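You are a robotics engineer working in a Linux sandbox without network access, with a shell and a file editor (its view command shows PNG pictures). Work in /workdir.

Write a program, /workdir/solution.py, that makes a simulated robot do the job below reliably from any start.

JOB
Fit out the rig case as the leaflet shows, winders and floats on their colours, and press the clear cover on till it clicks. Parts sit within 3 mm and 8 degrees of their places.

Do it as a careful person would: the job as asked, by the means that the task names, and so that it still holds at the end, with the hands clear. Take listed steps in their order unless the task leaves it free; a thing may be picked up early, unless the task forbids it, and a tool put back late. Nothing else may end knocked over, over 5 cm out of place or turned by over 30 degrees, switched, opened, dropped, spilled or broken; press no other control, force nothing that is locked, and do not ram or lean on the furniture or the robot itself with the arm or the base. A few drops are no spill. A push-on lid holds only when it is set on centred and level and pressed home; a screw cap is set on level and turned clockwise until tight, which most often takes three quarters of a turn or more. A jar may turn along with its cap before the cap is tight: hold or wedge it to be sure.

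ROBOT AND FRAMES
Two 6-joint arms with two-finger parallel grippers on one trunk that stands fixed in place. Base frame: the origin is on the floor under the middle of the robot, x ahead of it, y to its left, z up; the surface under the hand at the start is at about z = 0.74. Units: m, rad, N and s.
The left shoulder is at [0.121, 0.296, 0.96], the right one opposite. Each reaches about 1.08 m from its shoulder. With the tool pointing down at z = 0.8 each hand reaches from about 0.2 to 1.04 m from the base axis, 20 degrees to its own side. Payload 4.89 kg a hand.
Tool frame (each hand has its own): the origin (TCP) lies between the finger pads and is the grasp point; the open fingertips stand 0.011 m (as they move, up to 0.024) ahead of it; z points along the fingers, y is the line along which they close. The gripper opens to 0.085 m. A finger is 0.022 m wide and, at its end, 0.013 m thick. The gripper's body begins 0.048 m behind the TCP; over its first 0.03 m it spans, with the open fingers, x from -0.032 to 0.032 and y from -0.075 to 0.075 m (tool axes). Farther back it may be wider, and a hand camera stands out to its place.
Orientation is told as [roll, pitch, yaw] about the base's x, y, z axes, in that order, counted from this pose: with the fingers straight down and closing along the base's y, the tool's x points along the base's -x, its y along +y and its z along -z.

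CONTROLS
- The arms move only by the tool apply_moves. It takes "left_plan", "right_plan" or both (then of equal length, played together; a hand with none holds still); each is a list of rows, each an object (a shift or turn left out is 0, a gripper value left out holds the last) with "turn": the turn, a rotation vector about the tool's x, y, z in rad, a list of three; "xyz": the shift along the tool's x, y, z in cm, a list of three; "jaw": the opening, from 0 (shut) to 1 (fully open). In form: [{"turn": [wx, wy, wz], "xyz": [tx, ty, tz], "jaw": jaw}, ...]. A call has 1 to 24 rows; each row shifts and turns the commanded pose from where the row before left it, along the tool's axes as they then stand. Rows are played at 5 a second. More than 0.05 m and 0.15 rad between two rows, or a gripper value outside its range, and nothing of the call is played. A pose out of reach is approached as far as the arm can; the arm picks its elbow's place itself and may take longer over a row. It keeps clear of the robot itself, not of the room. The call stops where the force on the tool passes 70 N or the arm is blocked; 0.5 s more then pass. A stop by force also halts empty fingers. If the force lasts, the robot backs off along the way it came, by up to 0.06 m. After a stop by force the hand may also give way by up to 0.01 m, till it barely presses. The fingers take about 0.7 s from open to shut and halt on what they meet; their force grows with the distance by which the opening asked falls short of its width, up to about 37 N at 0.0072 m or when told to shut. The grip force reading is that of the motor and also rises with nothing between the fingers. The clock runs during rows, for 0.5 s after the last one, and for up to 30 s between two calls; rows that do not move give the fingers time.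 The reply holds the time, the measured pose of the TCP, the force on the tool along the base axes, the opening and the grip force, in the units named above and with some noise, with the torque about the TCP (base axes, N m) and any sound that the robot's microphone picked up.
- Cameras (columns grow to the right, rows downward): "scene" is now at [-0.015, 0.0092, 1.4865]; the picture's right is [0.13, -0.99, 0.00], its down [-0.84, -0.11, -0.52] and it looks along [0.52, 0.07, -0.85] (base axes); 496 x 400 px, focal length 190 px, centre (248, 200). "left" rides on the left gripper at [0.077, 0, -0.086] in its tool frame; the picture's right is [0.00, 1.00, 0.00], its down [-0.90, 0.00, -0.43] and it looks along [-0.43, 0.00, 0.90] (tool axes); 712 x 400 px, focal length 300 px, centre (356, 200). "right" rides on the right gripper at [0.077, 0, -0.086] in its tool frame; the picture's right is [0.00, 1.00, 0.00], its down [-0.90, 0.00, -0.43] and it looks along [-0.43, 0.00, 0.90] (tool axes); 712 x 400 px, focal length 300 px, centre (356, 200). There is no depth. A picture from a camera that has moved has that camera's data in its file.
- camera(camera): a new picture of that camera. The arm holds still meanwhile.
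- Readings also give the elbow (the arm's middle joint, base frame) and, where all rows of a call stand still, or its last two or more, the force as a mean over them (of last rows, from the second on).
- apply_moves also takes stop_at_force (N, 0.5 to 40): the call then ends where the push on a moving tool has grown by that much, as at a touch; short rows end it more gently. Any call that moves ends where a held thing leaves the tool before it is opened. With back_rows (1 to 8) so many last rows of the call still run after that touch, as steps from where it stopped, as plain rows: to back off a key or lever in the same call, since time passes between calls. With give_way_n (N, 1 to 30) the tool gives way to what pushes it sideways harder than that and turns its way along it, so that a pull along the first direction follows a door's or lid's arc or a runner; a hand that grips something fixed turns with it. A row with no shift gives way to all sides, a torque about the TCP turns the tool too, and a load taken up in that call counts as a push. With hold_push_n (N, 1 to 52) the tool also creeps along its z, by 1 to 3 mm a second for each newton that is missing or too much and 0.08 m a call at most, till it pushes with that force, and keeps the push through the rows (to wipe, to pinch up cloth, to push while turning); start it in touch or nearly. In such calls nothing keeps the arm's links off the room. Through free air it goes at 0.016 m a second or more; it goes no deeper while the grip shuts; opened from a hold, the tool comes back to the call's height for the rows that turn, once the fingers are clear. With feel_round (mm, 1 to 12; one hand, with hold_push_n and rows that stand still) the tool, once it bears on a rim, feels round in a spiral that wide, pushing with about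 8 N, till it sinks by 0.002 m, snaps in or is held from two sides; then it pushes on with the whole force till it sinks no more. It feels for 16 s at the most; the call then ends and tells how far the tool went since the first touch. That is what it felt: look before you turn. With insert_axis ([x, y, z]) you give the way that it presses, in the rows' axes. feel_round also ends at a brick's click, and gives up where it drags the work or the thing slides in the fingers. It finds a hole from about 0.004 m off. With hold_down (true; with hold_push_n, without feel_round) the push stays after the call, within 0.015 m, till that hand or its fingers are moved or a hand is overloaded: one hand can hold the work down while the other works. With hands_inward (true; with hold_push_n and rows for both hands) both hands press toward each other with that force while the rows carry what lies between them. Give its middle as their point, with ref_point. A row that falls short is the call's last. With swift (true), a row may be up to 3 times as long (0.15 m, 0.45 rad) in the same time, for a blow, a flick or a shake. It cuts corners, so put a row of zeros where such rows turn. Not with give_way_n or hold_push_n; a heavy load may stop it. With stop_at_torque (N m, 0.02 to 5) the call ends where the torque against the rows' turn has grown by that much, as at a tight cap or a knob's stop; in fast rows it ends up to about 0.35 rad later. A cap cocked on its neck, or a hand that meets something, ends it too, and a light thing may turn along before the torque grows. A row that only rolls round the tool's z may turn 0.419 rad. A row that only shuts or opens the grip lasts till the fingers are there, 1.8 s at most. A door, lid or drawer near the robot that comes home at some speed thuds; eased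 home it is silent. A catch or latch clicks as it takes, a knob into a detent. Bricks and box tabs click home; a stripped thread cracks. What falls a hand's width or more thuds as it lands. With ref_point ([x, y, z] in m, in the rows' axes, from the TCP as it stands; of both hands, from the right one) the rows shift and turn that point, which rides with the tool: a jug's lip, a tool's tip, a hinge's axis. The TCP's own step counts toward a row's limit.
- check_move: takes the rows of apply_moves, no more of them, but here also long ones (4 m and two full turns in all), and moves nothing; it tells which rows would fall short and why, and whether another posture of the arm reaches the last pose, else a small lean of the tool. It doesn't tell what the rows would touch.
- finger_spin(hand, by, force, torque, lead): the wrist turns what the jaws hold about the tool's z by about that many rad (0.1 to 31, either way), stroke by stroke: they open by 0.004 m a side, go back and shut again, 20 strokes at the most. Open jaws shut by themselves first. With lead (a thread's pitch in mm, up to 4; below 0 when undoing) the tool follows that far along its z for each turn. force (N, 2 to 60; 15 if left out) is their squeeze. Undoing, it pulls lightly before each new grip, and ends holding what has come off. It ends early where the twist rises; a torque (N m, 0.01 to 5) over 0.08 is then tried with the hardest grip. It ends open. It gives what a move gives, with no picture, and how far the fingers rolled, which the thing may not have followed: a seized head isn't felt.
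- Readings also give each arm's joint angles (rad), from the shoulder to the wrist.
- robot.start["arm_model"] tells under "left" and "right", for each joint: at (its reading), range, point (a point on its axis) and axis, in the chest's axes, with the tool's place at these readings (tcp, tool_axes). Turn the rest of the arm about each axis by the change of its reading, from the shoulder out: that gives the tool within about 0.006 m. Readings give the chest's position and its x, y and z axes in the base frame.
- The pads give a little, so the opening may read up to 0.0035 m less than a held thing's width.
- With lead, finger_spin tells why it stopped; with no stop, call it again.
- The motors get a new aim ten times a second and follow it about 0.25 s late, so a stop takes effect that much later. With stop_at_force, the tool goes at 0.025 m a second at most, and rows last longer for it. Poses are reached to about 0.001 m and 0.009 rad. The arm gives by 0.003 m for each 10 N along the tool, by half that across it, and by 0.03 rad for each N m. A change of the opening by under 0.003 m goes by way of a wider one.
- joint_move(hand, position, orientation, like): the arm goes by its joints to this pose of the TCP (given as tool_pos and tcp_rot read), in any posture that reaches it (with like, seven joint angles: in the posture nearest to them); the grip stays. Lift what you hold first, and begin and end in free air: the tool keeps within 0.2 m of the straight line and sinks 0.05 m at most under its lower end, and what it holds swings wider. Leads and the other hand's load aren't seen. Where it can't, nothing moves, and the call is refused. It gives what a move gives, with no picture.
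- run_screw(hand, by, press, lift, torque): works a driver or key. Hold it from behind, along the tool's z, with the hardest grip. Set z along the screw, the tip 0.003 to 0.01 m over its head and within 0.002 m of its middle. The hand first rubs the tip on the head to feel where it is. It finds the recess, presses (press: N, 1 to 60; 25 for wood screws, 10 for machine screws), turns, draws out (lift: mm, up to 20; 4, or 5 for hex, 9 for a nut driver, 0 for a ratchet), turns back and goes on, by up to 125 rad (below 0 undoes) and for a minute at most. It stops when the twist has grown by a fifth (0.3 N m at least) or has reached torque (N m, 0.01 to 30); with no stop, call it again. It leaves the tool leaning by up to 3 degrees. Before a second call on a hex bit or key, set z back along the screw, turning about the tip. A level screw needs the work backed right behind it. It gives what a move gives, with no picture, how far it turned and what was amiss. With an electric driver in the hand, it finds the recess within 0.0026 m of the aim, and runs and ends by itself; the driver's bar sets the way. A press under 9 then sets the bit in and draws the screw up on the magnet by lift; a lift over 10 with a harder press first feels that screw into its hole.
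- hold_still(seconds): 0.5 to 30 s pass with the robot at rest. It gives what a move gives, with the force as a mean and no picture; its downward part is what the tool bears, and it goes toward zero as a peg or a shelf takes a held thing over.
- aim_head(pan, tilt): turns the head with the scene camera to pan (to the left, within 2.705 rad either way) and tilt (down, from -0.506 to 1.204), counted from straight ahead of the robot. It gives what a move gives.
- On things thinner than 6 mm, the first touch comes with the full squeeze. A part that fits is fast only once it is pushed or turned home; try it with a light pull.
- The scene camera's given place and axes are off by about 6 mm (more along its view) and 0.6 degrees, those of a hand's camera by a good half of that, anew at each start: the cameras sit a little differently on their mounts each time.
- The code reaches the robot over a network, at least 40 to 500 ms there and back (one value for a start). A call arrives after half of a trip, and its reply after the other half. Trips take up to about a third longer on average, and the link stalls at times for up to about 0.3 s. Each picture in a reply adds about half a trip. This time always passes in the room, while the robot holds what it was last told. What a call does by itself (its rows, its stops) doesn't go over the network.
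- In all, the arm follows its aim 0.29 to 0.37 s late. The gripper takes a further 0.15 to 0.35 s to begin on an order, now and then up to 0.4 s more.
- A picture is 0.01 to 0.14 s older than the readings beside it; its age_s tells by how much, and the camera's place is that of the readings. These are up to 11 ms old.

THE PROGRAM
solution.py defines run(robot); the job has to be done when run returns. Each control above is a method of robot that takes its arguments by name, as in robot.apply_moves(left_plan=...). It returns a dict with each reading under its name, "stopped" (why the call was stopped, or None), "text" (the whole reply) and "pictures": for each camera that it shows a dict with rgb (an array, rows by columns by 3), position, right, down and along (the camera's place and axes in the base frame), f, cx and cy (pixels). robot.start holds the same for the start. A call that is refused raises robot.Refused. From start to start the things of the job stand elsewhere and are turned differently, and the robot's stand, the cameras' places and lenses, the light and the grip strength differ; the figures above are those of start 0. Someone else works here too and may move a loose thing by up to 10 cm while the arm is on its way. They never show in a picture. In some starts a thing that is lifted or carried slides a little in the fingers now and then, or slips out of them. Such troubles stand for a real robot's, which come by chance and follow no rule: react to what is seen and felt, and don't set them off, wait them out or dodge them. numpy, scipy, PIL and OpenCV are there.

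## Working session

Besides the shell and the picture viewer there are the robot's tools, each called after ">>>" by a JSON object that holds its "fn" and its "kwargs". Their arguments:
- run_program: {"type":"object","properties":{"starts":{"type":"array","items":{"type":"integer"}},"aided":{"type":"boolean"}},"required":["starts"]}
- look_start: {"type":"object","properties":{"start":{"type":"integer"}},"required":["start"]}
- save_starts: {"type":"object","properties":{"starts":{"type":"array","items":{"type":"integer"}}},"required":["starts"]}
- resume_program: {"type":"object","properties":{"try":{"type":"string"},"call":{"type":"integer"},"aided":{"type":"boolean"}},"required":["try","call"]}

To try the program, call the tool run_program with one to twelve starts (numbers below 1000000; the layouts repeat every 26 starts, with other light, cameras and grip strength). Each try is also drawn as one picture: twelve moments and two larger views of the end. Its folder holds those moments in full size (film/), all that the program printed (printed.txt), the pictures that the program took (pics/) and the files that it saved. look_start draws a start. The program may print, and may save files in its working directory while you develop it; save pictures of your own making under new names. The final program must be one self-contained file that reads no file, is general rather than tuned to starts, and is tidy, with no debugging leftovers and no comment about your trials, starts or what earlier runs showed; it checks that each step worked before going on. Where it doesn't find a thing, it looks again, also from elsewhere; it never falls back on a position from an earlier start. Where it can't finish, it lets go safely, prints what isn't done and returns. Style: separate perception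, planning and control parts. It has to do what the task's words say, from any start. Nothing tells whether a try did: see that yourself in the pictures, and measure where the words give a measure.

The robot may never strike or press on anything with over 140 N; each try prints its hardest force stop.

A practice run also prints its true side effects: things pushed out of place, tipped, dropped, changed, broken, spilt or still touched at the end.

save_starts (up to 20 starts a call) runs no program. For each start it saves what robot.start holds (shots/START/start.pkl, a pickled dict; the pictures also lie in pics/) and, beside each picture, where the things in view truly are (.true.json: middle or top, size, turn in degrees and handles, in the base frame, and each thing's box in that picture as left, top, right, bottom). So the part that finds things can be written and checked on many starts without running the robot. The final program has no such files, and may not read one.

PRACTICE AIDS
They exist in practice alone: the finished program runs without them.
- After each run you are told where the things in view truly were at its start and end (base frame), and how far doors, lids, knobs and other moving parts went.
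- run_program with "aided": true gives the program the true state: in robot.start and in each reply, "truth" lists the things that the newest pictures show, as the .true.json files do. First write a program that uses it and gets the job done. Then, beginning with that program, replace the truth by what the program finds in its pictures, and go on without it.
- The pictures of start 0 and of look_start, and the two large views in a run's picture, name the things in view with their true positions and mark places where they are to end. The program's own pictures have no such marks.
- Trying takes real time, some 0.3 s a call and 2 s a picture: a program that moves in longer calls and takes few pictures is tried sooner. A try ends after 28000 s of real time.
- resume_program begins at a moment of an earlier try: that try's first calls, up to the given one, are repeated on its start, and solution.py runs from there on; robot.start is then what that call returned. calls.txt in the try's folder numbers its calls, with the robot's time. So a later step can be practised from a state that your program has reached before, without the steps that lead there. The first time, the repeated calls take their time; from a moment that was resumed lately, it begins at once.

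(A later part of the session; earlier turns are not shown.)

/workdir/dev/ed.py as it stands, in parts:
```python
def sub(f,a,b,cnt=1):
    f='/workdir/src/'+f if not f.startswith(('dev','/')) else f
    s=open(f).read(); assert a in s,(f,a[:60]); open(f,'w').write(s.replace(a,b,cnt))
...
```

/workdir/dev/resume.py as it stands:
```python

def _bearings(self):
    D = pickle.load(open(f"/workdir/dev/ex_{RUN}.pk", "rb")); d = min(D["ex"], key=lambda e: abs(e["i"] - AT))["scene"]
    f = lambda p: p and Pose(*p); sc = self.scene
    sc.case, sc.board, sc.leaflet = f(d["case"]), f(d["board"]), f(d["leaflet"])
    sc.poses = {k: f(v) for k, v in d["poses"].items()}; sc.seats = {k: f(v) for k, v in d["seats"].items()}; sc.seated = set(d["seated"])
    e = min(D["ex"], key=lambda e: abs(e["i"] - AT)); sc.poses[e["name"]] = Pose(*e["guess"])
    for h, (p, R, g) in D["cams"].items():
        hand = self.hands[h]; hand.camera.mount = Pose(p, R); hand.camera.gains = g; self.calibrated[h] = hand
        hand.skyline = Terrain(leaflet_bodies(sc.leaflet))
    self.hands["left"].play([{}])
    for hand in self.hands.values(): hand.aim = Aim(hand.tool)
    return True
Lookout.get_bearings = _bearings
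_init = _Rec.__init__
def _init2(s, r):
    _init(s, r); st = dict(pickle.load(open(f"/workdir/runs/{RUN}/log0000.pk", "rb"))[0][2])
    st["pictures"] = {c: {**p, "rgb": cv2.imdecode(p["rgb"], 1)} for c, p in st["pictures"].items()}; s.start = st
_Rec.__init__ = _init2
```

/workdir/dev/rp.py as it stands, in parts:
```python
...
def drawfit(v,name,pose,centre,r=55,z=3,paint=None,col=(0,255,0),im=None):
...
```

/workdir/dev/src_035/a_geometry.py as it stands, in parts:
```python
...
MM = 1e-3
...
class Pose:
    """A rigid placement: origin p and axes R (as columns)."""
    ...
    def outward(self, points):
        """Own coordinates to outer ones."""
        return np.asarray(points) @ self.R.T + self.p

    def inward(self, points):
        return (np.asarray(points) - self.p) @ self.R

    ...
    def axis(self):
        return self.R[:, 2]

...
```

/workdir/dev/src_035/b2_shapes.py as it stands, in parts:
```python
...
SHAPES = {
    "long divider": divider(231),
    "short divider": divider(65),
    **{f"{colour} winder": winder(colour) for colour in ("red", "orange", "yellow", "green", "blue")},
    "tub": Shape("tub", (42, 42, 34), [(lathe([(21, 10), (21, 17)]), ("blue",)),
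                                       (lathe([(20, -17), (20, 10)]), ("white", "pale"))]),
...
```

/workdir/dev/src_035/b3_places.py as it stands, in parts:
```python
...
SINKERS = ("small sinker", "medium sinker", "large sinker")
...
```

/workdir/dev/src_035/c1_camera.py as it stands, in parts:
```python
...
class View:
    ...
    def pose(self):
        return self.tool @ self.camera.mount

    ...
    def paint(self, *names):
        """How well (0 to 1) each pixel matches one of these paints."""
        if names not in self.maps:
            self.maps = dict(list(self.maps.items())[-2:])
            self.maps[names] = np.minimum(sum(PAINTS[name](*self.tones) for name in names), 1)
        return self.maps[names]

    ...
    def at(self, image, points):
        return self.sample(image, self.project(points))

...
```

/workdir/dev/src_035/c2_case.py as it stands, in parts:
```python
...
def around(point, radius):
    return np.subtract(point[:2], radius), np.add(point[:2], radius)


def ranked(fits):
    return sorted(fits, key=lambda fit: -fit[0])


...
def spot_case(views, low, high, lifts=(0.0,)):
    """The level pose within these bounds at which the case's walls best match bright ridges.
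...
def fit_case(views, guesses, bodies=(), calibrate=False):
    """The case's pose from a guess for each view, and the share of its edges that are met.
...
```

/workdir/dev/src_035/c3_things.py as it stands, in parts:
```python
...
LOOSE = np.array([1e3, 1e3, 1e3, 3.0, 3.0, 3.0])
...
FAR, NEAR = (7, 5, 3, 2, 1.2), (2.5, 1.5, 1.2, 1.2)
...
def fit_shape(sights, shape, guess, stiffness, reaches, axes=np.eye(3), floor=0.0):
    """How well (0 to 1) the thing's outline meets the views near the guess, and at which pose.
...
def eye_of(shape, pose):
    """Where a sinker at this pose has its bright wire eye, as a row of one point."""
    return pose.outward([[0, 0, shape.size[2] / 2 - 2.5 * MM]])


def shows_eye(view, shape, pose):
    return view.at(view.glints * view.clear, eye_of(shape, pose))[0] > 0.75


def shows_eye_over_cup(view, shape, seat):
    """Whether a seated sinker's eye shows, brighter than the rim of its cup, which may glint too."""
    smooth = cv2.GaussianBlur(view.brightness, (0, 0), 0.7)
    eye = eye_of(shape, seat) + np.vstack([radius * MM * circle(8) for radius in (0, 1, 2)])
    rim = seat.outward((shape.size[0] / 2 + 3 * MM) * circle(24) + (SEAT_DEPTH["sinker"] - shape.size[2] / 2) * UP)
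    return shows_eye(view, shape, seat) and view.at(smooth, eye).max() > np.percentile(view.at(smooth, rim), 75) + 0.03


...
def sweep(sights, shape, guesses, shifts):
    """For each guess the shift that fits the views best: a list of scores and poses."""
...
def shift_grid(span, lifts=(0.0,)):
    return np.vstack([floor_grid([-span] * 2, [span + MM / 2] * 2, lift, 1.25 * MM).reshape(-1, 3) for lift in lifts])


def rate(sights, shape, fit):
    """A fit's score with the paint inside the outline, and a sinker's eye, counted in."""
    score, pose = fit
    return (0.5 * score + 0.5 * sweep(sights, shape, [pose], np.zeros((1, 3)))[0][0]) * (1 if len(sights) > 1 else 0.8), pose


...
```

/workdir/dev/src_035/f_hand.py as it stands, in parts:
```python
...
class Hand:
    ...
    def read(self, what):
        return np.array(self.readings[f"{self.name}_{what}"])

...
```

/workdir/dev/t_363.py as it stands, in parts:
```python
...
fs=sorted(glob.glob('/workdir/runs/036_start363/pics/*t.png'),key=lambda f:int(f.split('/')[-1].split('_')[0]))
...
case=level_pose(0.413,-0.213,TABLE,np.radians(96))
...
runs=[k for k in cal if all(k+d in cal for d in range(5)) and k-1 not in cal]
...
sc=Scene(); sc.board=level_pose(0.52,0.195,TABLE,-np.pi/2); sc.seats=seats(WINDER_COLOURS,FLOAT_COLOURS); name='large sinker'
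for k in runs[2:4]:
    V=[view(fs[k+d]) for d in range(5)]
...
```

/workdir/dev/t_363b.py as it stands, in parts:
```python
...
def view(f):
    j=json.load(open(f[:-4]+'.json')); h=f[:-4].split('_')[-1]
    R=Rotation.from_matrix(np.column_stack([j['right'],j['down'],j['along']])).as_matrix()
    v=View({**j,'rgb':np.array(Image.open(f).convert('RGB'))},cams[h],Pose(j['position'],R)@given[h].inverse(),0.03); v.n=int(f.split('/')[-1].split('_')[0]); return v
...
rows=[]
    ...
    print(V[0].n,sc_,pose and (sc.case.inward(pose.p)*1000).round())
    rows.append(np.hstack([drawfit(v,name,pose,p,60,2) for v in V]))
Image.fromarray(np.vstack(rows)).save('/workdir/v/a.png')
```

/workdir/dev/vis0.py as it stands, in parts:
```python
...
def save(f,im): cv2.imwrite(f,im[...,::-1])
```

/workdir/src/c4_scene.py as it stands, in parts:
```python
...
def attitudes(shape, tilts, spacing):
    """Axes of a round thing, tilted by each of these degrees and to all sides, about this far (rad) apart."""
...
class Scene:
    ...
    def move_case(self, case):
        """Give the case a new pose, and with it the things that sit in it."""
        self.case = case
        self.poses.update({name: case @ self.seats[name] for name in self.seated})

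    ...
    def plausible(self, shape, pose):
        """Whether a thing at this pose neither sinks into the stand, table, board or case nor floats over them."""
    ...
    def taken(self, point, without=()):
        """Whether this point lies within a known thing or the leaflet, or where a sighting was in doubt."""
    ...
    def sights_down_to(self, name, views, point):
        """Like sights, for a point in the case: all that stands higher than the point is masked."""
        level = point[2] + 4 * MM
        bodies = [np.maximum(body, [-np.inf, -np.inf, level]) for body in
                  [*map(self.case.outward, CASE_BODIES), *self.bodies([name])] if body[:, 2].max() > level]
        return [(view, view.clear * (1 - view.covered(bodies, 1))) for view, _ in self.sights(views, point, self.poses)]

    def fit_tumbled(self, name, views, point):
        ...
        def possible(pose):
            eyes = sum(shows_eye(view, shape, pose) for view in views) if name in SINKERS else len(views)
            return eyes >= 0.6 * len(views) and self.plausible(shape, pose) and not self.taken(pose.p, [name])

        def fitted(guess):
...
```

View /workdir/v/a.png

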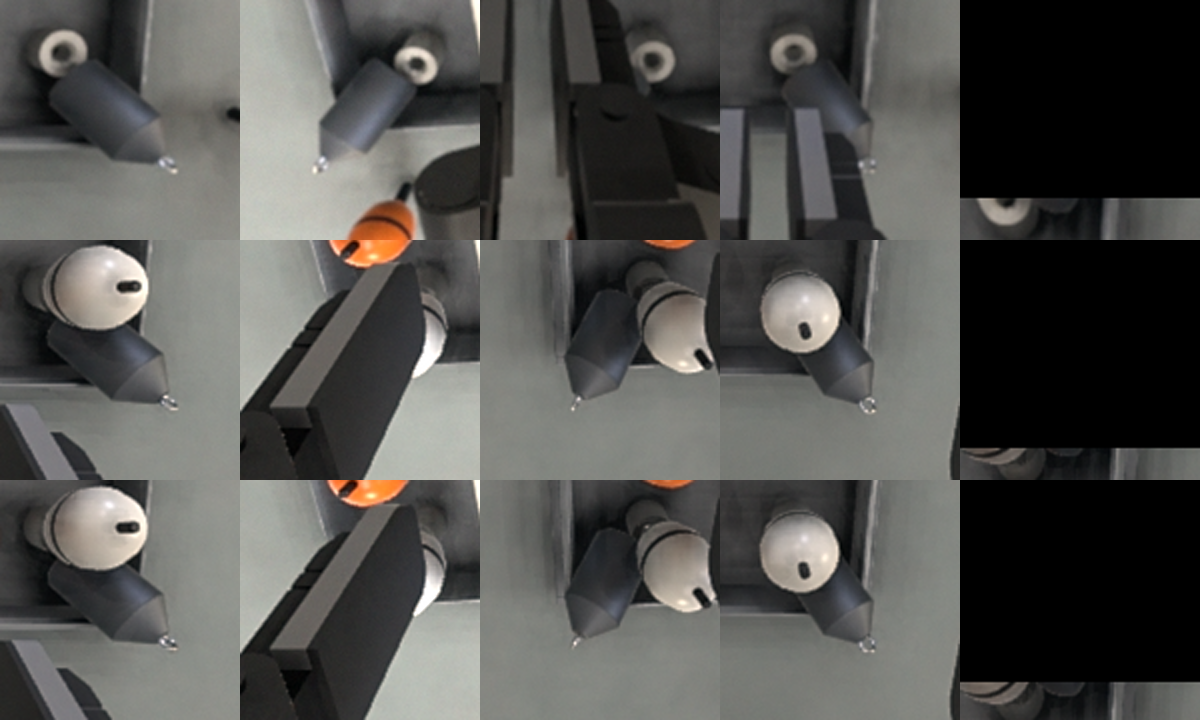

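```bash
cd /workdir && cat > /tmp/e8.py <<'EOF'
exec(open('/workdir/dev/ed.py').read())
sub('c4_scene.py','''            eyes = sum(shows_eye(view, shape, pose) for view in views) if name in SINKERS else len(views)
            return eyes >= 0.6 * len(views) and self.plausible(shape, pose) and not self.taken(pose.p, [name])
''','''            eyed = name not in SINKERS or eye_glints(views, shape, pose)
            return eyed and self.plausible(shape, pose) and not self.taken(pose.p, [name])
''')
sub('c3_things.py','''def shows_eye_over_cup(''','''def eye_glints(views, shape, pose):
    """Whether a sinker's eye glints in most of the views that show its place, and in two at least."""
    eye = eye_of(shape, pose)
    showing = sum(view.at(view.clear, eye)[0] for view in views)
    return sum(view.at(view.glints * view.clear, eye)[0] > 0.5 for view in views) >= max(2, 0.6 * showing)


def shows_eye_over_cup(''')
sub('/workdir/dev/t_363b.py',"    rows.append","    if pose: print([round(float(v.at(v.glints*v.clear,eye_of(SHAPES[name],pose))[0]),2) for v in V],np.degrees(np.arccos(pose.axis[2])))\n    rows.append")
EOF
python3 /tmp/e8.py; python3 dev/t_363b.py
```

```text
['013_right.png', '045_left.png', '613_left.png', '817_right.png', '890_right.png', '977_left.png', '1043_right.png', '1131_right.png', '1218_right.png', '1307_right.png', '1565_right.png']
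613 0.25992633881105676 [ 99. -47.  38.]
[0.52, 0.0, 0.0, 0.69, 0.0] 150.6580747347744
817 0.20998749366288222 [ 97. -39.  33.]
[0.67, 0.42, 0.19, 0.72, 0.55] 145.95100700209755
890 0.23572983163678066 [ 71. -51.  37.]
[0.53, 0.0, 0.0, 0.0, 0.54] 32.20933759594117
```

```bash
cd /workdir && python3 - <<'EOF'
s=open('/workdir/dev/t_363.py').read(); s=s[:s.index('for k in runs[2:4]')]
s+='''
rows=[]; shape=SHAPES[name]
for k in runs[2:4]:
    V=[view(fs[k+d]) for d in range(5)]
    sc.seated=set(list(SHAPES)[:10]); sc.poses={}; sc.move_case(fit_case(V[:1],[spot_case(V[:1],*around(case.p,0.03))])[0])
    p=sc.case.outward([0.109,-0.06,0.03]); S=sc.sights_down_to(name,V,p)
    st=ranked(sweep(S,shape,[Pose(p,a) for a in attitudes(shape,range(0,181,18),0.33)],shift_grid(0.004,np.arange(-4,5,2)*MM)))[:3]
    for s,g in st:
        f=fit_shape(S,shape,g,LOOSE,FAR[2:]+(1.2,)); r,pose=rate(S,shape,f)
        print(len(S),'sweep %.2f fit %.2f rate %.2f'%(s,f[0],r),(sc.case.inward(pose.p)*1000).round(),round(np.degrees(np.arccos(pose.axis[2]))),'plaus',sc.plausible(shape,g),sc.plausible(shape,pose),[round(float(v.at(v.glints*v.clear,eye_of(shape,pose))[0]),2) for v in V])
    pose=fit_shape(S,shape,st[0][1],LOOSE,FAR[2:]+(1.2,))[1]
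    rows.append(np.hstack([drawfit(v,name,pose,p,60,2) for v in V]))
    rows.append(np.hstack([drawfit(v,name,pose,p,60,2,paint=v.paint('lead')) for v in V]))
Image.fromarray(np.vstack(rows)).save('/workdir/v/a.png')
'''
open('/workdir/dev/t_363c.py','w').write(s)
EOF
python3 dev/t_363c.py; grep -n '"lead"\|"dull"' src/c1_camera.py
```

```text
['013_right.png', '045_left.png', '613_left.png', '817_right.png', '890_right.png', '977_left.png', '1043_right.png', '1131_right.png', '1218_right.png', '1307_right.png', '1565_right.png']
2 sweep 0.52 fit 0.36 rate 0.44 [108. -60.  29.] 54 plaus True True [0.85, 0.0, 0.0, 0.0, 0.0]
2 sweep 0.47 fit 0.36 rate 0.45 [105. -59.  35.] 31 plaus True True [0.86, 0.0, 0.0, 0.0, 0.0]
2 sweep 0.45 fit 0.37 rate 0.44 [108. -60.  30.] 83 plaus False True [0.85, 0.0, 0.0, 0.0, 0.0]
2 sweep 0.37 fit 0.27 rate 0.31 [106. -60.  34.] 88 plaus True True [0.89, 0.0, 0.0, 0.0, 0.0]
2 sweep 0.36 fit 0.27 rate 0.29 [107. -64.  27.] 53 plaus True True [0.04, 0.0, 0.0, 0.0, 0.0]
2 sweep 0.35 fit 0.29 rate 0.34 [108. -60.  29.] 54 plaus True True [0.85, 0.0, 0.0, 0.0, 0.0]
46:    "dull": lambda r, b, v: (below(np.log(v) + 8 * greenness(r, b) + 0.6 * warmth(r, b), -0.24, 0.64)
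48:    "lead": lambda r, b, v: (below(np.log(v) + 24 * greenness(r, b) + 0.6 * warmth(r, b), 0, 1)
```

View /workdir/v/a.png

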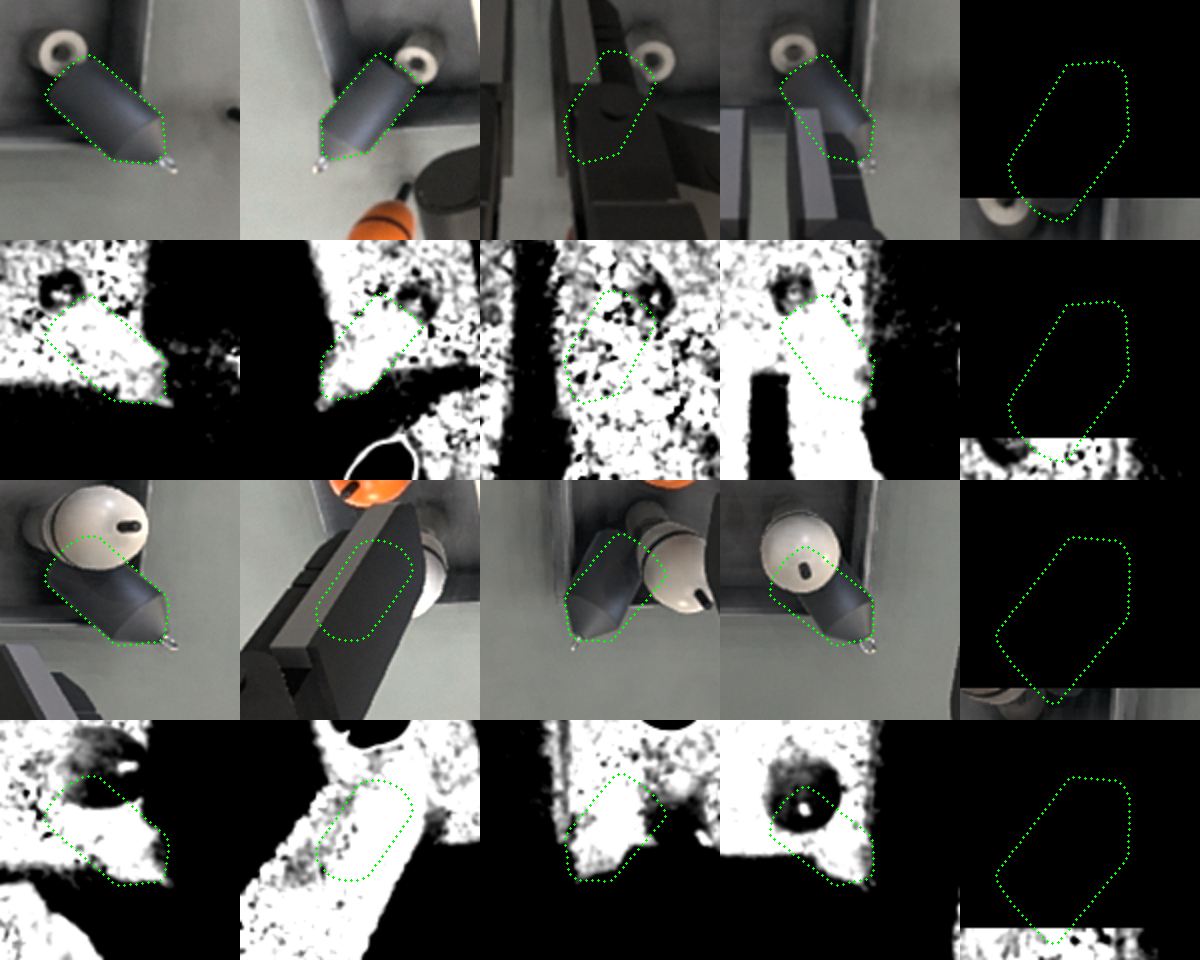

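```bash
cd /workdir && ls && ls src dev | head -150 && wc -l src/* && cat build.sh
```

```text
build.sh
dev
pics
runs
shots
solution.py
src
start0
tab.py
v
dev:
ba.py
ba2.py
base.py
cal.pk
checks.pk
checks2.pk
checks3.pk
collect.py
crop_final.py
ds.py
dump.py
ed.py
endcheck.py
ex.py
ex_020_start29.pk
ex_020_start33.pk
ex_020_start52.pk
ex_020_start92.pk
ex_021_start115.pk
ex_021_start118.pk
ex_021_start120.pk
ex_021_start122.pk
ex_021_start129.pk
ex_022_start135.pk
ex_022_start136.pk
ex_022_start139.pk
ex_022_start141.pk
ex_023_start157.pk
ex_023_start178.pk
ex_023_start180.pk
ex_024_start173.pk
ex_026_start17.pk
ex_031_start333.pk
ex_032_start326.pk
ex_033_start330.pk
ex_037_start347.pk
ex_037_start348.pk
ex_037_start349.pk
ex_037_start354.pk
exp.py
faults.py
final_035.py
final_a.py
fits.pk
lead.pk
lg.sh
lib.py
mk_notes.py
mk_pairs.py
mont.py
pl.py
prof.py
reach.py
reach2.py
reach3.py
resume.py
rp.py
sinker_true.pk
sol_021.py
sol_022.py
sol_023.py
sol_024.py
sol_026.py
sol_027.py
sol_028.py
sol_029.py
sol_030.py
sol_031.py
sol_032.py
sol_033.py
sol_034.py
sol_037.py
src_035
surveys.pk
t1.py
t2.py
t3.py
t4.py
t5.py
t_363.py
t_363b.py
t_363c.py
t_access.py
t_access2.py
t_access3.py
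t_board.py
t_board2.py
t_brink.py
t_calls.py
t_case.py
t_case2.py
t_cmd.py
t_cmd2.py
t_cmd3.py
t_cmd4.py
t_cmd5.py
t_col.py
t_cov.py
t_cov2.py
t_cov3.py
t_cue.py
t_dbg.py
t_draw.py
t_drops.py
t_early.py
t_ex.py
t_eye.py
t_false.py
t_held.py
t_kf.py
t_kf2.py
t_lead.py
t_lead2.py
t_ly.py
t_mc.py
t_moves.py
t_p326.py
t_p330.py
t_pairs.py
t_parts.py
t_pics.py
t_plan.py
t_pres.py
t_q.py
t_reach.py
t_reach2.py
t_reach3.py
t_reach4.py
t_reach5.py
t_ref.py
t_ref2.py
t_ref3.py
t_ref4.py
t_ref5.py
t_ref6.py
t_replay.py
t_s17.py
t_search.py
t_show.py
t_sink.py
t_slide.py
t_stat.py
t_stuck.py
t_surv.py
t_sw.py
t_ter.py
t_tool.py
t_top.py
t_tumb.py
    94 src/a_geometry.py
    72 src/b1_models.py
    81 src/b2_shapes.py
    49 src/b3_places.py
   186 src/c1_camera.py
   119 src/c2_case.py
   196 src/c3_things.py
   372 src/c4_scene.py
    95 src/d_kinematics.py
    90 src/e1_terrain.py
   333 src/e2_grasps.py
   251 src/f_hand.py
   228 src/g_lookout.py
   384 src/h_job.py
  2550 total
#!/bin/bash
cd /workdir
if [ "$1" = final ]; then cat src/*.py | grep -v '#DBG' > solution.py
elif [ "$1" = faults ]; then (cat src/*.py dev/wrap.py; echo "$2"; cat dev/faults.py) > solution.py
elif [ "$1" = resume ]; then (cat src/*.py dev/wrap.py; echo "RUN=\"$2\"; AT=$3"; cat dev/resume.py) > solution.py
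else cat src/*.py dev/wrap.py > solution.py; fi
python3 -c "compile(open('solution.py').read(),'s','exec')"; wc -l solution.py
```

```bash
cd /workdir && diff -r dev/src_035 src | head -400
```

```text
diff -r dev/src_035/c3_things.py src/c3_things.py
90a91,97
> def eye_glints(views, shape, pose):
>     """Whether a sinker's eye glints in most of the views that show its place, and in two at least."""
>     eye = eye_of(shape, pose)
>     showing = sum(view.at(view.clear, eye)[0] for view in views)
>     return sum(view.at(view.glints * view.clear, eye)[0] > 0.5 for view in views) >= max(2, 0.6 * showing)
> 
> 
diff -r dev/src_035/c4_scene.py src/c4_scene.py
200a201,227
>     def sights_down_to(self, name, views, point):
>         """Like sights, for a point in the case: all that stands higher than the point is masked."""
>         level = point[2] + 4 * MM
>         bodies = [np.maximum(body, [-np.inf, -np.inf, level]) for body in
>                   [*map(self.case.outward, CASE_BODIES), *self.bodies([name])] if body[:, 2].max() > level]
>         return [(view, view.clear * (1 - view.covered(bodies, 1))) for view, _ in self.sights(views, point, self.poses)]
> 
>     def fit_tumbled(self, name, views, point):
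>         """The best fit of a round part that has come to rest anyhow in or on the case, near this point."""
>         shape, starts = SHAPES[name], []
> 
>         def possible(pose):
>             eyed = name not in SINKERS or eye_glints(views, shape, pose)
>             return eyed and self.plausible(shape, pose) and not self.taken(pose.p, [name])
> 
>         def fitted(guess):
>             sights = self.sights_down_to(name, views, guess.p)
>             return rate(sights, shape, fit_shape(sights, shape, guess, LOOSE, FAR[2:] + (1.2,))) if sights else (0.0, guess)
> 
>         for height in TABLE + np.array([0.018, 0.038, 0.058]):
>             middle = np.array([*point[:2], height])
>             if sights := self.sights_down_to(name, views, middle):
>                 guesses = [Pose(middle, axes) for axes in attitudes(shape, range(0, 181, 18), 0.33)]
>                 starts += sweep(sights, shape, guesses, shift_grid(0.025, np.arange(-9, 10, 2) * MM))
>         fits = map(fitted, itertools.islice((pose for _, pose in ranked(starts) if possible(pose)), 8))
>         return best_of(fit for fit in fits if possible(fit[1]))
> 
216,217c243
<         sighted = [(self.sights(views, point, [name]), point) for point in points]
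<         fits = [self.fit_round(name, sights, point, closely=True) for sights, point in sighted if sights]
---
>         fits = [self.fit_tumbled(name, views, point) for point in points]
```

```bash
cd /workdir && cat src/c4_scene.py
```

```text
# ---------------------------------------------------------------- perception: the scene

WORK_AREA = np.array([[0.14, -0.6], [0.95, 0.6]])

# The scores at which a thing counts as found in a survey, as seen in its seat, and as fitted beyond doubt.
FOUND = {"winder": 0.55, "tub": 0.53, "float": 0.41, "sinker": 0.43, "divider": 0.4, "cover": 0.35}
SEEN = {"winder": 0.4, "tub": 0.35, "float": 0.3, "divider": 0.3, "cover": 0.4}
GOOD = {"winder": 0.7, "tub": 0.65, "float": 0.6, "sinker": 0.55}


def attitudes(shape, tilts, spacing):
    """Axes of a round thing, tilted by each of these degrees and to all sides, about this far (rad) apart."""
    found = []
    for tilt in np.radians([tilt for tilt in tilts if tilt <= 90 or shape.kind != "winder"]):
        span = np.pi if shape.kind == "winder" and tilt > 1.5 else 2 * np.pi
        found += lying(max(1, round(span * np.sin(tilt) / spacing)), span, tilt)
    return found


def lying(count, span, tilt=np.pi / 2):
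    return [yawed(yaw) @ turn([0, tilt, 0]) for yaw in np.arange(count) * span / count]


def alike(pose, other, distance):
    return np.linalg.norm(pose.p - other.p) < distance and angle_between(pose.axis, other.axis) < np.radians(8)


def find_board(views):
    """The board that has the long divider in its holder."""
    sights = [(view, view.clear) for view in views]
    fits = []
    for rough in spot_oblongs(views, ("wood",), *WORK_AREA, BOARD_TOP, BOARD.size[:2], 0.03, 0.005):
        _, pose = fit_shape(sights, BOARD, Pose([*rough.p[:2], TABLE], rough.R), RESTING, (12,) + FAR)
        for board in (pose, pose @ Pose(R=yawed(np.pi))):
            held = [sweep(sights, SHAPES[name], [board @ Pose(place)], shift_grid(0.01))[0][0]
                    for name, place in HOLDERS.items()]
            fits.append((np.mean(held), board))
    score, board = best_of(fits)
    return board if score > 0.2 else None


def find_leaflet(views, board):
    """The middle of the foot of the leaflet that leans behind the board, x running along it."""
    step = 4 * MM
    cells = floor_grid((-0.3, 0.14), (0.65, 0.55), 0, step)
    grid = board.outward(cells)
    white = sum(view.at(view.paint("white") * view.clear, grid) for view in views)
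    table = sum(view.at(view.paint("table") * view.clear, grid) for view in views)
    paper = cv2.morphologyEx((white > table + 0.3).astype(np.float32), cv2.MORPH_CLOSE, np.ones((5, 5)))
    bare = (table > white + 0.3).astype(np.float32)
    half = int(LEAFLET_WIDTH / 2 / step) + 12
    own = floor_grid([-half] * 2, [half + 1] * 2, 0, 1) * step
    fits = []
    for yaw in np.radians(np.arange(-20, 21, 1)):
        x, y, _ = np.moveaxis(own @ yawed(yaw), -1, 0)
        sheet = (np.abs(x) < LEAFLET_WIDTH / 2) & (y > 0) & (y < 0.03)
        border = (np.abs(x) < LEAFLET_WIDTH / 2 + 0.03) & (np.abs(y) < 0.03) & ~sheet
        template = (sheet / sheet.sum() - border / border.sum()).astype(np.float32)
        scores = cv2.filter2D(paper - bare, -1, template, borderType=cv2.BORDER_CONSTANT)
        _, score, _, (column, row) = cv2.minMaxLoc(scores)
        fits.append((score, board @ Pose(cells[row, column], yawed(yaw))))
    score, leaflet = best_of(fits)
    return leaflet if score > 0.5 else None


class Scene:
    """What is known of the table: the case, the board, the leaflet and the loose things."""

    def __init__(self):
        self.case = self.board = self.leaflet = None
        self.poses, self.seats, self.seated, self.felt = {}, {}, set(), set()
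        self.doubted, self.missed = [], {}

    def move_case(self, case):
        """Give the case a new pose, and with it the things that sit in it."""
        self.case = case
        self.poses.update({name: case @ self.seats[name] for name in self.seated})

    def relabel(self, name, other, pose):
        """What was taken for one thing is the other; so the first may be where the other was thought to be."""
        self.poses.pop(name, None)
        if other in self.poses and np.linalg.norm(self.poses[other].p - pose.p) > 0.015:
            self.poses[name] = self.poses[other]
        self.poses[other] = pose

    def doubt(self, name):
        """The grey walls of the case can pass for a sinker: set such a sighting aside. True if it was one."""
        suspect = name in SINKERS and name in self.poses and self.in_case(self.poses[name].p)
        if suspect:
            self.doubted.append(self.poses[name].p)
        return suspect

    def only_hidden(self, name):
        """A last look has missed the thing. True if one did so before and yet it was found at the same place."""
        before, self.missed[name] = self.missed.get(name), self.poses[name].p
        return before is not None and np.linalg.norm(before - self.missed[name]) < 3 * MM

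    def bodies(self, without=()):
        """The convex pieces of the known things."""
        return [pose.outward(points) for name, pose in self.poses.items() if name not in without
                for points, _ in SHAPES[name].pieces]

    def sights(self, views, point, without=()):
        """The nearest views that show this point, each with a mask of what doesn't hide it."""
        showing = [view for view in views if view.at(view.clear, point + 0.015 * circle(8)).mean() > 0.3]
        bodies = [body for body in self.bodies(without) if np.linalg.norm(body.mean(0) - point) < 0.15]
        sights = []
        for view in sorted(showing, key=lambda view: np.linalg.norm(view.pose.p - point))[:4]:
            eye = view.pose.p
            nearer = [body for body in bodies
                      if np.linalg.norm(body - eye, axis=1).min() < np.linalg.norm(point - eye)]
            sights.append((view, view.clear * (1 - view.covered(nearer, 1))))
        return sights

    def off_board(self, points):
        """How far points lie outside of the board's edge, seen from above."""
        return (np.abs(self.board.inward(points))[..., :2] - BOARD.size[:2] / 2).max(-1)

    def on_brink(self, name):
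        """Whether this is a winder that stands on the board's very edge, where the least jog topples it."""
        pose = self.poses.get(name)
        return bool(pose and SHAPES[name].kind == "winder" and abs(pose.axis[2]) < 0.2
                    and pose.p[2] > TABLE + 0.03 and abs(self.off_board(pose.p)) < 6.5 * MM)

    def inland(self, points):
        """How far points lie within the span of board, case, cover and leaflet, which is surely over the table."""
        known = [self.board.outward(BOARD.points), self.case.outward(CASE_BLOCK)]
        known += [self.poses["cover"].outward(COVER_BLOCK)] if "cover" in self.poses else []
        known += [self.leaflet.outward(block(LEAFLET_WIDTH / MM, 0, 0, 0))] if self.leaflet else []
        hull = cv2.convexHull(np.vstack(known)[:, :2].astype(np.float32))
        return np.array([cv2.pointPolygonTest(hull, (float(x), float(y)), True) for x, y, _ in points])

    def supports(self, point):
        """Heights of the surfaces that a thing near this point may rest on."""
        beyond = self.off_board(point)
        return ([TABLE] * bool(beyond > -0.015 and not self.in_case(point, -0.015))
                + [TABLE + CASE_FLOOR * MM] * self.in_case(point, 0.015) + [BOARD_TOP] * bool(beyond < 0.015))

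    def plausible(self, shape, pose):
        """Whether a thing at this pose neither sinks into the stand, table, board or case nor floats over them."""
        points = pose.outward(shape.points)
        beyond = self.off_board(points)
        if pose.p[0] < STAND_EDGES[1, 0] + 4 * MM or (points[:, 2] < np.where(beyond < -3 * MM, BOARD_TOP, TABLE) - 4 * MM).any():
            return False
        if self.in_case(pose.p, 0.012):
            core = np.vstack([pose.p + share * (points - pose.p) for share in (0.25, 0.5, 0.75)])
            return not (shape.round and in_walls(self.case.inward(core)))
        return self.off_board(pose.p) < 2 * MM or points[:, 2].min() < TABLE + 5 * MM

    def taken(self, point, without=()):
        """Whether this point lies within a known thing or the leaflet, or where a sighting was in doubt."""
        if any(np.linalg.norm(point - other) < 0.01 for other in self.doubted):
            return True
        if self.leaflet is not None:
            x, y, _ = self.leaflet.inward(point)
            if abs(x) < LEAFLET_WIDTH / 2 + 0.01 and y > 0:
                return True
        return any((np.abs(pose.inward(point)) < SHAPES[name].size / 2 + MM).all()
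                   for name, pose in self.poses.items() if name not in without)

    def on_table(self, views, point):
        """Whether the point is in the case or has table or board round it."""
        ring = np.array([*point[:2], TABLE]) + 0.035 * circle(24)
        return self.in_case(point) or presence(views, ("table", "wood"), ring).mean() > 0.25

    def in_case(self, point, margin=0.0):
        return bool((np.abs(self.case.inward(point)[:2]) < np.array(RIM[:2]) * MM + margin).all())

    def fit_round(self, name, sights, point, closely=False):
        """The best fit of a round part near this point: standing, lying or leaning."""
        shape = SHAPES[name]

        def swept(attitudes, heights, shifts):
            guesses = [Pose([*point[:2], height + shape.depth(axes)], axes) for axes in attitudes for height in heights]
            return [fit for fit in ranked(sweep(sights, shape, guesses, shifts)) if self.plausible(shape, fit[1])]

        def best_fit(starts, stiffness, reaches):
            fits = [fit_shape(sights, shape, pose, stiffness, reaches) for _, pose in starts]
            return best_of(rate(sights, shape, fit) for fit in fits if self.plausible(shape, fit[1]))

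        starts = swept(attitudes(shape, (0, 90), 0.4), self.supports(point), shift_grid(0.028 if closely else 0.018))[:4]
        if best_of(starts)[0] < 0.12:
            return 0.0, None
        if closely:
            point = starts[0][1].p
            starts = swept(attitudes(shape, (0, 90), 0.13), self.supports(point), shift_grid(0.012))[:4]
        resting = best_fit(starts, RESTING, NEAR)
        if resting[0] < GOOD[shape.kind] and (closely or shape.kind in ("winder", "tub")):
            tilts = range(15, 180, 15) if closely else (25, 55)
            lifts = np.arange(0, 0.05 if self.in_case(point, 0.012) else 0.02, 0.002)
            starts += swept(attitudes(shape, tilts, 0.27 if closely else 0.6), self.supports(point)[:1],
                            shift_grid(0.015, lifts))[:5]
        free = best_fit(starts, LOOSE, FAR[2:] + (1.2,))
        if free[0] <= resting[0] + {"winder": 0.0, "tub": 0.02}.get(shape.kind, 0.05):
            return resting
        rests = shape.kind in ("sinker", "float") and resting[1] and alike(free[1], resting[1], 4.5 * MM)
        return (free[0], resting[1]) if rests else free

    def sights_down_to(self, name, views, point):
        """Like sights, for a point in the case: all that stands higher than the point is masked."""
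        level = point[2] + 4 * MM
        bodies = [np.maximum(body, [-np.inf, -np.inf, level]) for body in
                  [*map(self.case.outward, CASE_BODIES), *self.bodies([name])] if body[:, 2].max() > level]
        return [(view, view.clear * (1 - view.covered(bodies, 1))) for view, _ in self.sights(views, point, self.poses)]

    def fit_tumbled(self, name, views, point):
        """The best fit of a round part that has come to rest anyhow in or on the case, near this point."""
        shape, starts = SHAPES[name], []

        def possible(pose):
            eyed = name not in SINKERS or eye_glints(views, shape, pose)
            return eyed and self.plausible(shape, pose) and not self.taken(pose.p, [name])

        def fitted(guess):
            sights = self.sights_down_to(name, views, guess.p)
            return rate(sights, shape, fit_shape(sights, shape, guess, LOOSE, FAR[2:] + (1.2,))) if sights else (0.0, guess)

        for height in TABLE + np.array([0.018, 0.038, 0.058]):
            middle = np.array([*point[:2], height])
            if sights := self.sights_down_to(name, views, middle):
                guesses = [Pose(middle, axes) for axes in attitudes(shape, range(0, 181, 18), 0.33)]
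                starts += sweep(sights, shape, guesses, shift_grid(0.025, np.arange(-9, 10, 2) * MM))
        fits = map(fitted, itertools.islice((pose for _, pose in ranked(starts) if possible(pose)), 8))
        return best_of(fit for fit in fits if possible(fit[1]))

    def search_round(self, views, name, low, high, without):
        """Fits of a round part within the bounds."""
        shape = SHAPES[name]
        radius = {"winder": 0.016, "tub": 0.018, "float": 0.011, "sinker": 0.008}[shape.kind]
        height = TABLE + {"tub": 0.038, "float": 0.034}.get(shape.kind, 0.022)
        paints = ("dull",) if shape.kind == "sinker" else shape.pieces[0][1][:1]
        low = max(low[0], STAND_EDGES[1, 0] + 7 * MM), low[1]
        points = [point for point in patches(views, paints, low, high, height, radius)
                  if not self.in_case(point, -0.003) and not self.taken(point, without) and self.on_table(views, point)]
        sighted = [(self.sights(views, point, without), point) for point in points[:12 if radius < 0.015 else 3]]
        return [self.fit_round(name, sights, point) for sights, point in sighted if sights]

    def search_case(self, views, name):
        """Fits of a round part that has fallen into the case."""
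        points = self.case.outward(floor_grid((-0.096, -0.048), (0.1, 0.05), 0.022, 0.048).reshape(-1, 3))
        fits = [self.fit_tumbled(name, views, point) for point in points]
        if name in SINKERS and self.shows_seated(name, views):
            fits.append((1.0, self.seat(name)))
        return [(score, pose, name) for score, pose in fits if pose is not None and not self.taken(pose.p, [name])]

    def search_upright(self, views, name, low, high):
        """Fits of a divider or the cover within the bounds."""
        shape = SHAPES[name]
        corners, paints = shape.pieces[0]
        fits = []
        for height in ([TABLE, TABLE + 0.02] if shape.kind == "cover" else [BOARD_TOP]):
            top = height + shape.size[2]
            for rough in spot_oblongs(views, paints[:1], low, high, top, np.ptp(corners, axis=0)[:2], 0.012, 0.002):
                guess = rough.shifted(-shape.size[2] / 2 * UP)
                score, pose = self.refit(name, views, guess, LENGTHWISE, LOOSE)
                fits += [self.refit(name, views, guess), (score - 0.08, pose)]
        return fits

    def search_fallen(self, views, name, low, high):
        """Fits of a divider that lies or leans within the bounds."""
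        shape, fits = SHAPES[name], []
        angles = np.arange(-2, 3) * 0.011 / shape.reach
        for rough in spot_oblongs(views, ("white",), low, high, TABLE + 0.02, (shape.size[0], 0.03), 0.012, 0.003):
            sights = self.sights(views, rough.p, [name])
            if not sights or self.taken(rough.p, [name]):
                continue

            def fitted(attitudes, heights, lifts, stiffness, count):
                guesses = [Pose([*rough.p[:2], height + shape.depth(axes)], axes) for axes in attitudes for height in heights]
                starts = [fit for fit in ranked(sweep(sights, shape, guesses, shift_grid(0.02, lifts)))
                          if self.plausible(shape, fit[1])]
                return best_of(fit_shape(sights, shape, pose, stiffness, LENGTHWISE) for _, pose in starts[:count])

            rolled = lambda yaw, pitch, roll: yawed(rough.yaw + yaw) @ turn([0, pitch, 0]) @ turn([roll, 0, 0])
            flat = fitted([rolled(yaw, 0, np.pi / 2) for yaw in angles], (TABLE, BOARD_TOP), (0.0,), RESTING, 3)
            leaning = itertools.starmap(rolled, itertools.product(angles[1:-1], angles, np.arange(12) * np.pi / 12))
            score, pose = fitted(leaning, (TABLE,), np.arange(0, 0.04, 0.003), LOOSE, 5)
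            fits += [flat, (score - 0.06, pose)]
        return fits

    def search(self, views, names, low, high):
        """Fits (score, pose, name) of these things within the bounds."""
        def fits_of(name):
            if SHAPES[name].round:
                return self.search_round(views, name, low, high, names)
            fits = self.search_upright(views, name, low, high)
            return fits if name == "cover" else fits + self.search_fallen(views, name, low, high)

        return [(score, pose, name) for name in names if views for score, pose in fits_of(name) if pose is not None]

    def sights_of(self, name, views, pose):
        return self.sights(views, pose.outward(SHAPES[name].pieces[0][0].mean(0)), [name])

    def refit(self, name, views, guess, reaches=FAR[1:], stiffness=None, floor=0.0):
        """The fit of a thing near its guessed pose."""
        shape, sights = SHAPES[name], self.sights_of(name, views, guess)
        if stiffness is None:
            stiffness = {"winder": LOOSE, "tub": LOOSE, "divider": LEVEL}.get(shape.kind, RESTING)
        fit = fit_shape(sights, shape, guess, stiffness, reaches, floor=floor)
        return rate(sights, shape, fit) if shape.round and sights else fit

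    def fit_closely(self, name, views, guess):
        """The best fit of a thing that close views show near this pose."""
        sights = self.sights_of(name, views, guess)
        if not sights:
            return 0.0, None
        fits = [self.refit(name, views, guess)]
        if SHAPES[name].round:
            fits.append(self.fit_round(name, sights, guess.p, closely=True))
        elif name == "cover" or fits[0][0] < 0.75 or abs(guess.axis[2]) < 0.99:
            fits += [fit[:2] for fit in self.search(views, [name], *around(guess.p, 0.03))]
        fits = [fit for fit in fits if fit[1] is not None and not self.taken(fit[1].p, [name])]
        if name in SINKERS:
            eyes = [all(shows_eye(view, SHAPES[name], pose) for view, _ in sights) for _, pose in fits]
            fits = [(score + 0.08 * eye, pose) for (score, pose), eye in zip(fits, eyes) if eye or not self.in_case(pose.p)]
            if np.linalg.norm(guess.p - self.seat(name).p) < 0.03 and self.shows_seated(name, views):
                fits.append((0.6, self.seat(name)))
        return best_of(fits)

    def seat(self, name):
        return self.case @ self.seats[name]

    def drop_point(self, name):
        """Where the fingers leave a thing: in its seat, or as little over it as they can."""
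        return self.seat(name).shifted(SHORT_FALL.get(name, 0) * UP)

    def at_seat(self, name, pose):
        """Whether a thing at this pose sits in its place. Its holder leaves it less play than is allowed here."""
        seat, shape = self.seat(name), SHAPES[name]
        offset, lean = pose.p - seat.p, angle_between(pose.axis, seat.axis)
        if shape.kind in ("winder", "divider"):
            lean = min(lean, np.pi - lean)
        return bool(np.hypot(*offset[:2]) < (4.5 if shape.round else 2.8) * MM
                    and abs(offset[2]) < 3.5 * MM and lean < np.radians(8))

    def shows_seated(self, name, views):
        """Whether the views show the thing in its place. An empty cup has a sinker's outline, but no eye."""
        if name in SINKERS:
            print("   eye", name, [bool(shows_eye_over_cup(view, SHAPES[name], self.seat(name))) for view in views])  #DBG
            return 2 * sum(shows_eye_over_cup(view, SHAPES[name], self.seat(name)) for view in views) >= len(views)
        score, pose = self.refit(name, views, self.seat(name), NEAR, RESTING, floor=TABLE + RIM[2] * MM)
        note("seated?", name, score, pose)  #DBG
        return score > SEEN[SHAPES[name].kind] and self.at_seat(name, pose)

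    def refresh(self, views, point, without):
        """Refine the poses of the loose things near a point."""
        for name, guess in self.poses.items():
            if name != without and name not in self.seated and np.linalg.norm(guess.p - point) < 0.1:
                score, pose = self.refit(name, views, guess)
                if score > 0.6:
                    self.poses[name] = pose

    def track_board(self, views):
        """Update the pose of the board, which is loose, and of the things on it."""
        bodies = self.bodies() + [self.case.outward(CASE_BLOCK)]
        sights = [(view, view.clear * (1 - view.covered(bodies, 2))) for view in views]
        score, board = fit_shape(sights, BOARD, self.board, RESTING, (14,) + FAR)
        if score > 0.6 and np.abs(board.outward(BOARD.points) - self.board.outward(BOARD.points)).max() > 3 * MM:
            print("   board moved", (board.p - self.board.p) * 1000)  #DBG
            motion = board @ self.board.inverse()
            self.poses.update({name: motion @ pose for name, pose in self.poses.items() if self.off_board(pose.p) < 0})
            self.board = board

    def assign(self, names, fits):
        """Give each of these things its best fit that no better one claims; the rest are unknown."""
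        for name in names:
            self.poses.pop(name, None)
        for score, pose, name in ranked(fits):
            if name not in self.poses and score > FOUND[SHAPES[name].kind] and not self.taken(pose.p):
                self.poses[name] = pose
```

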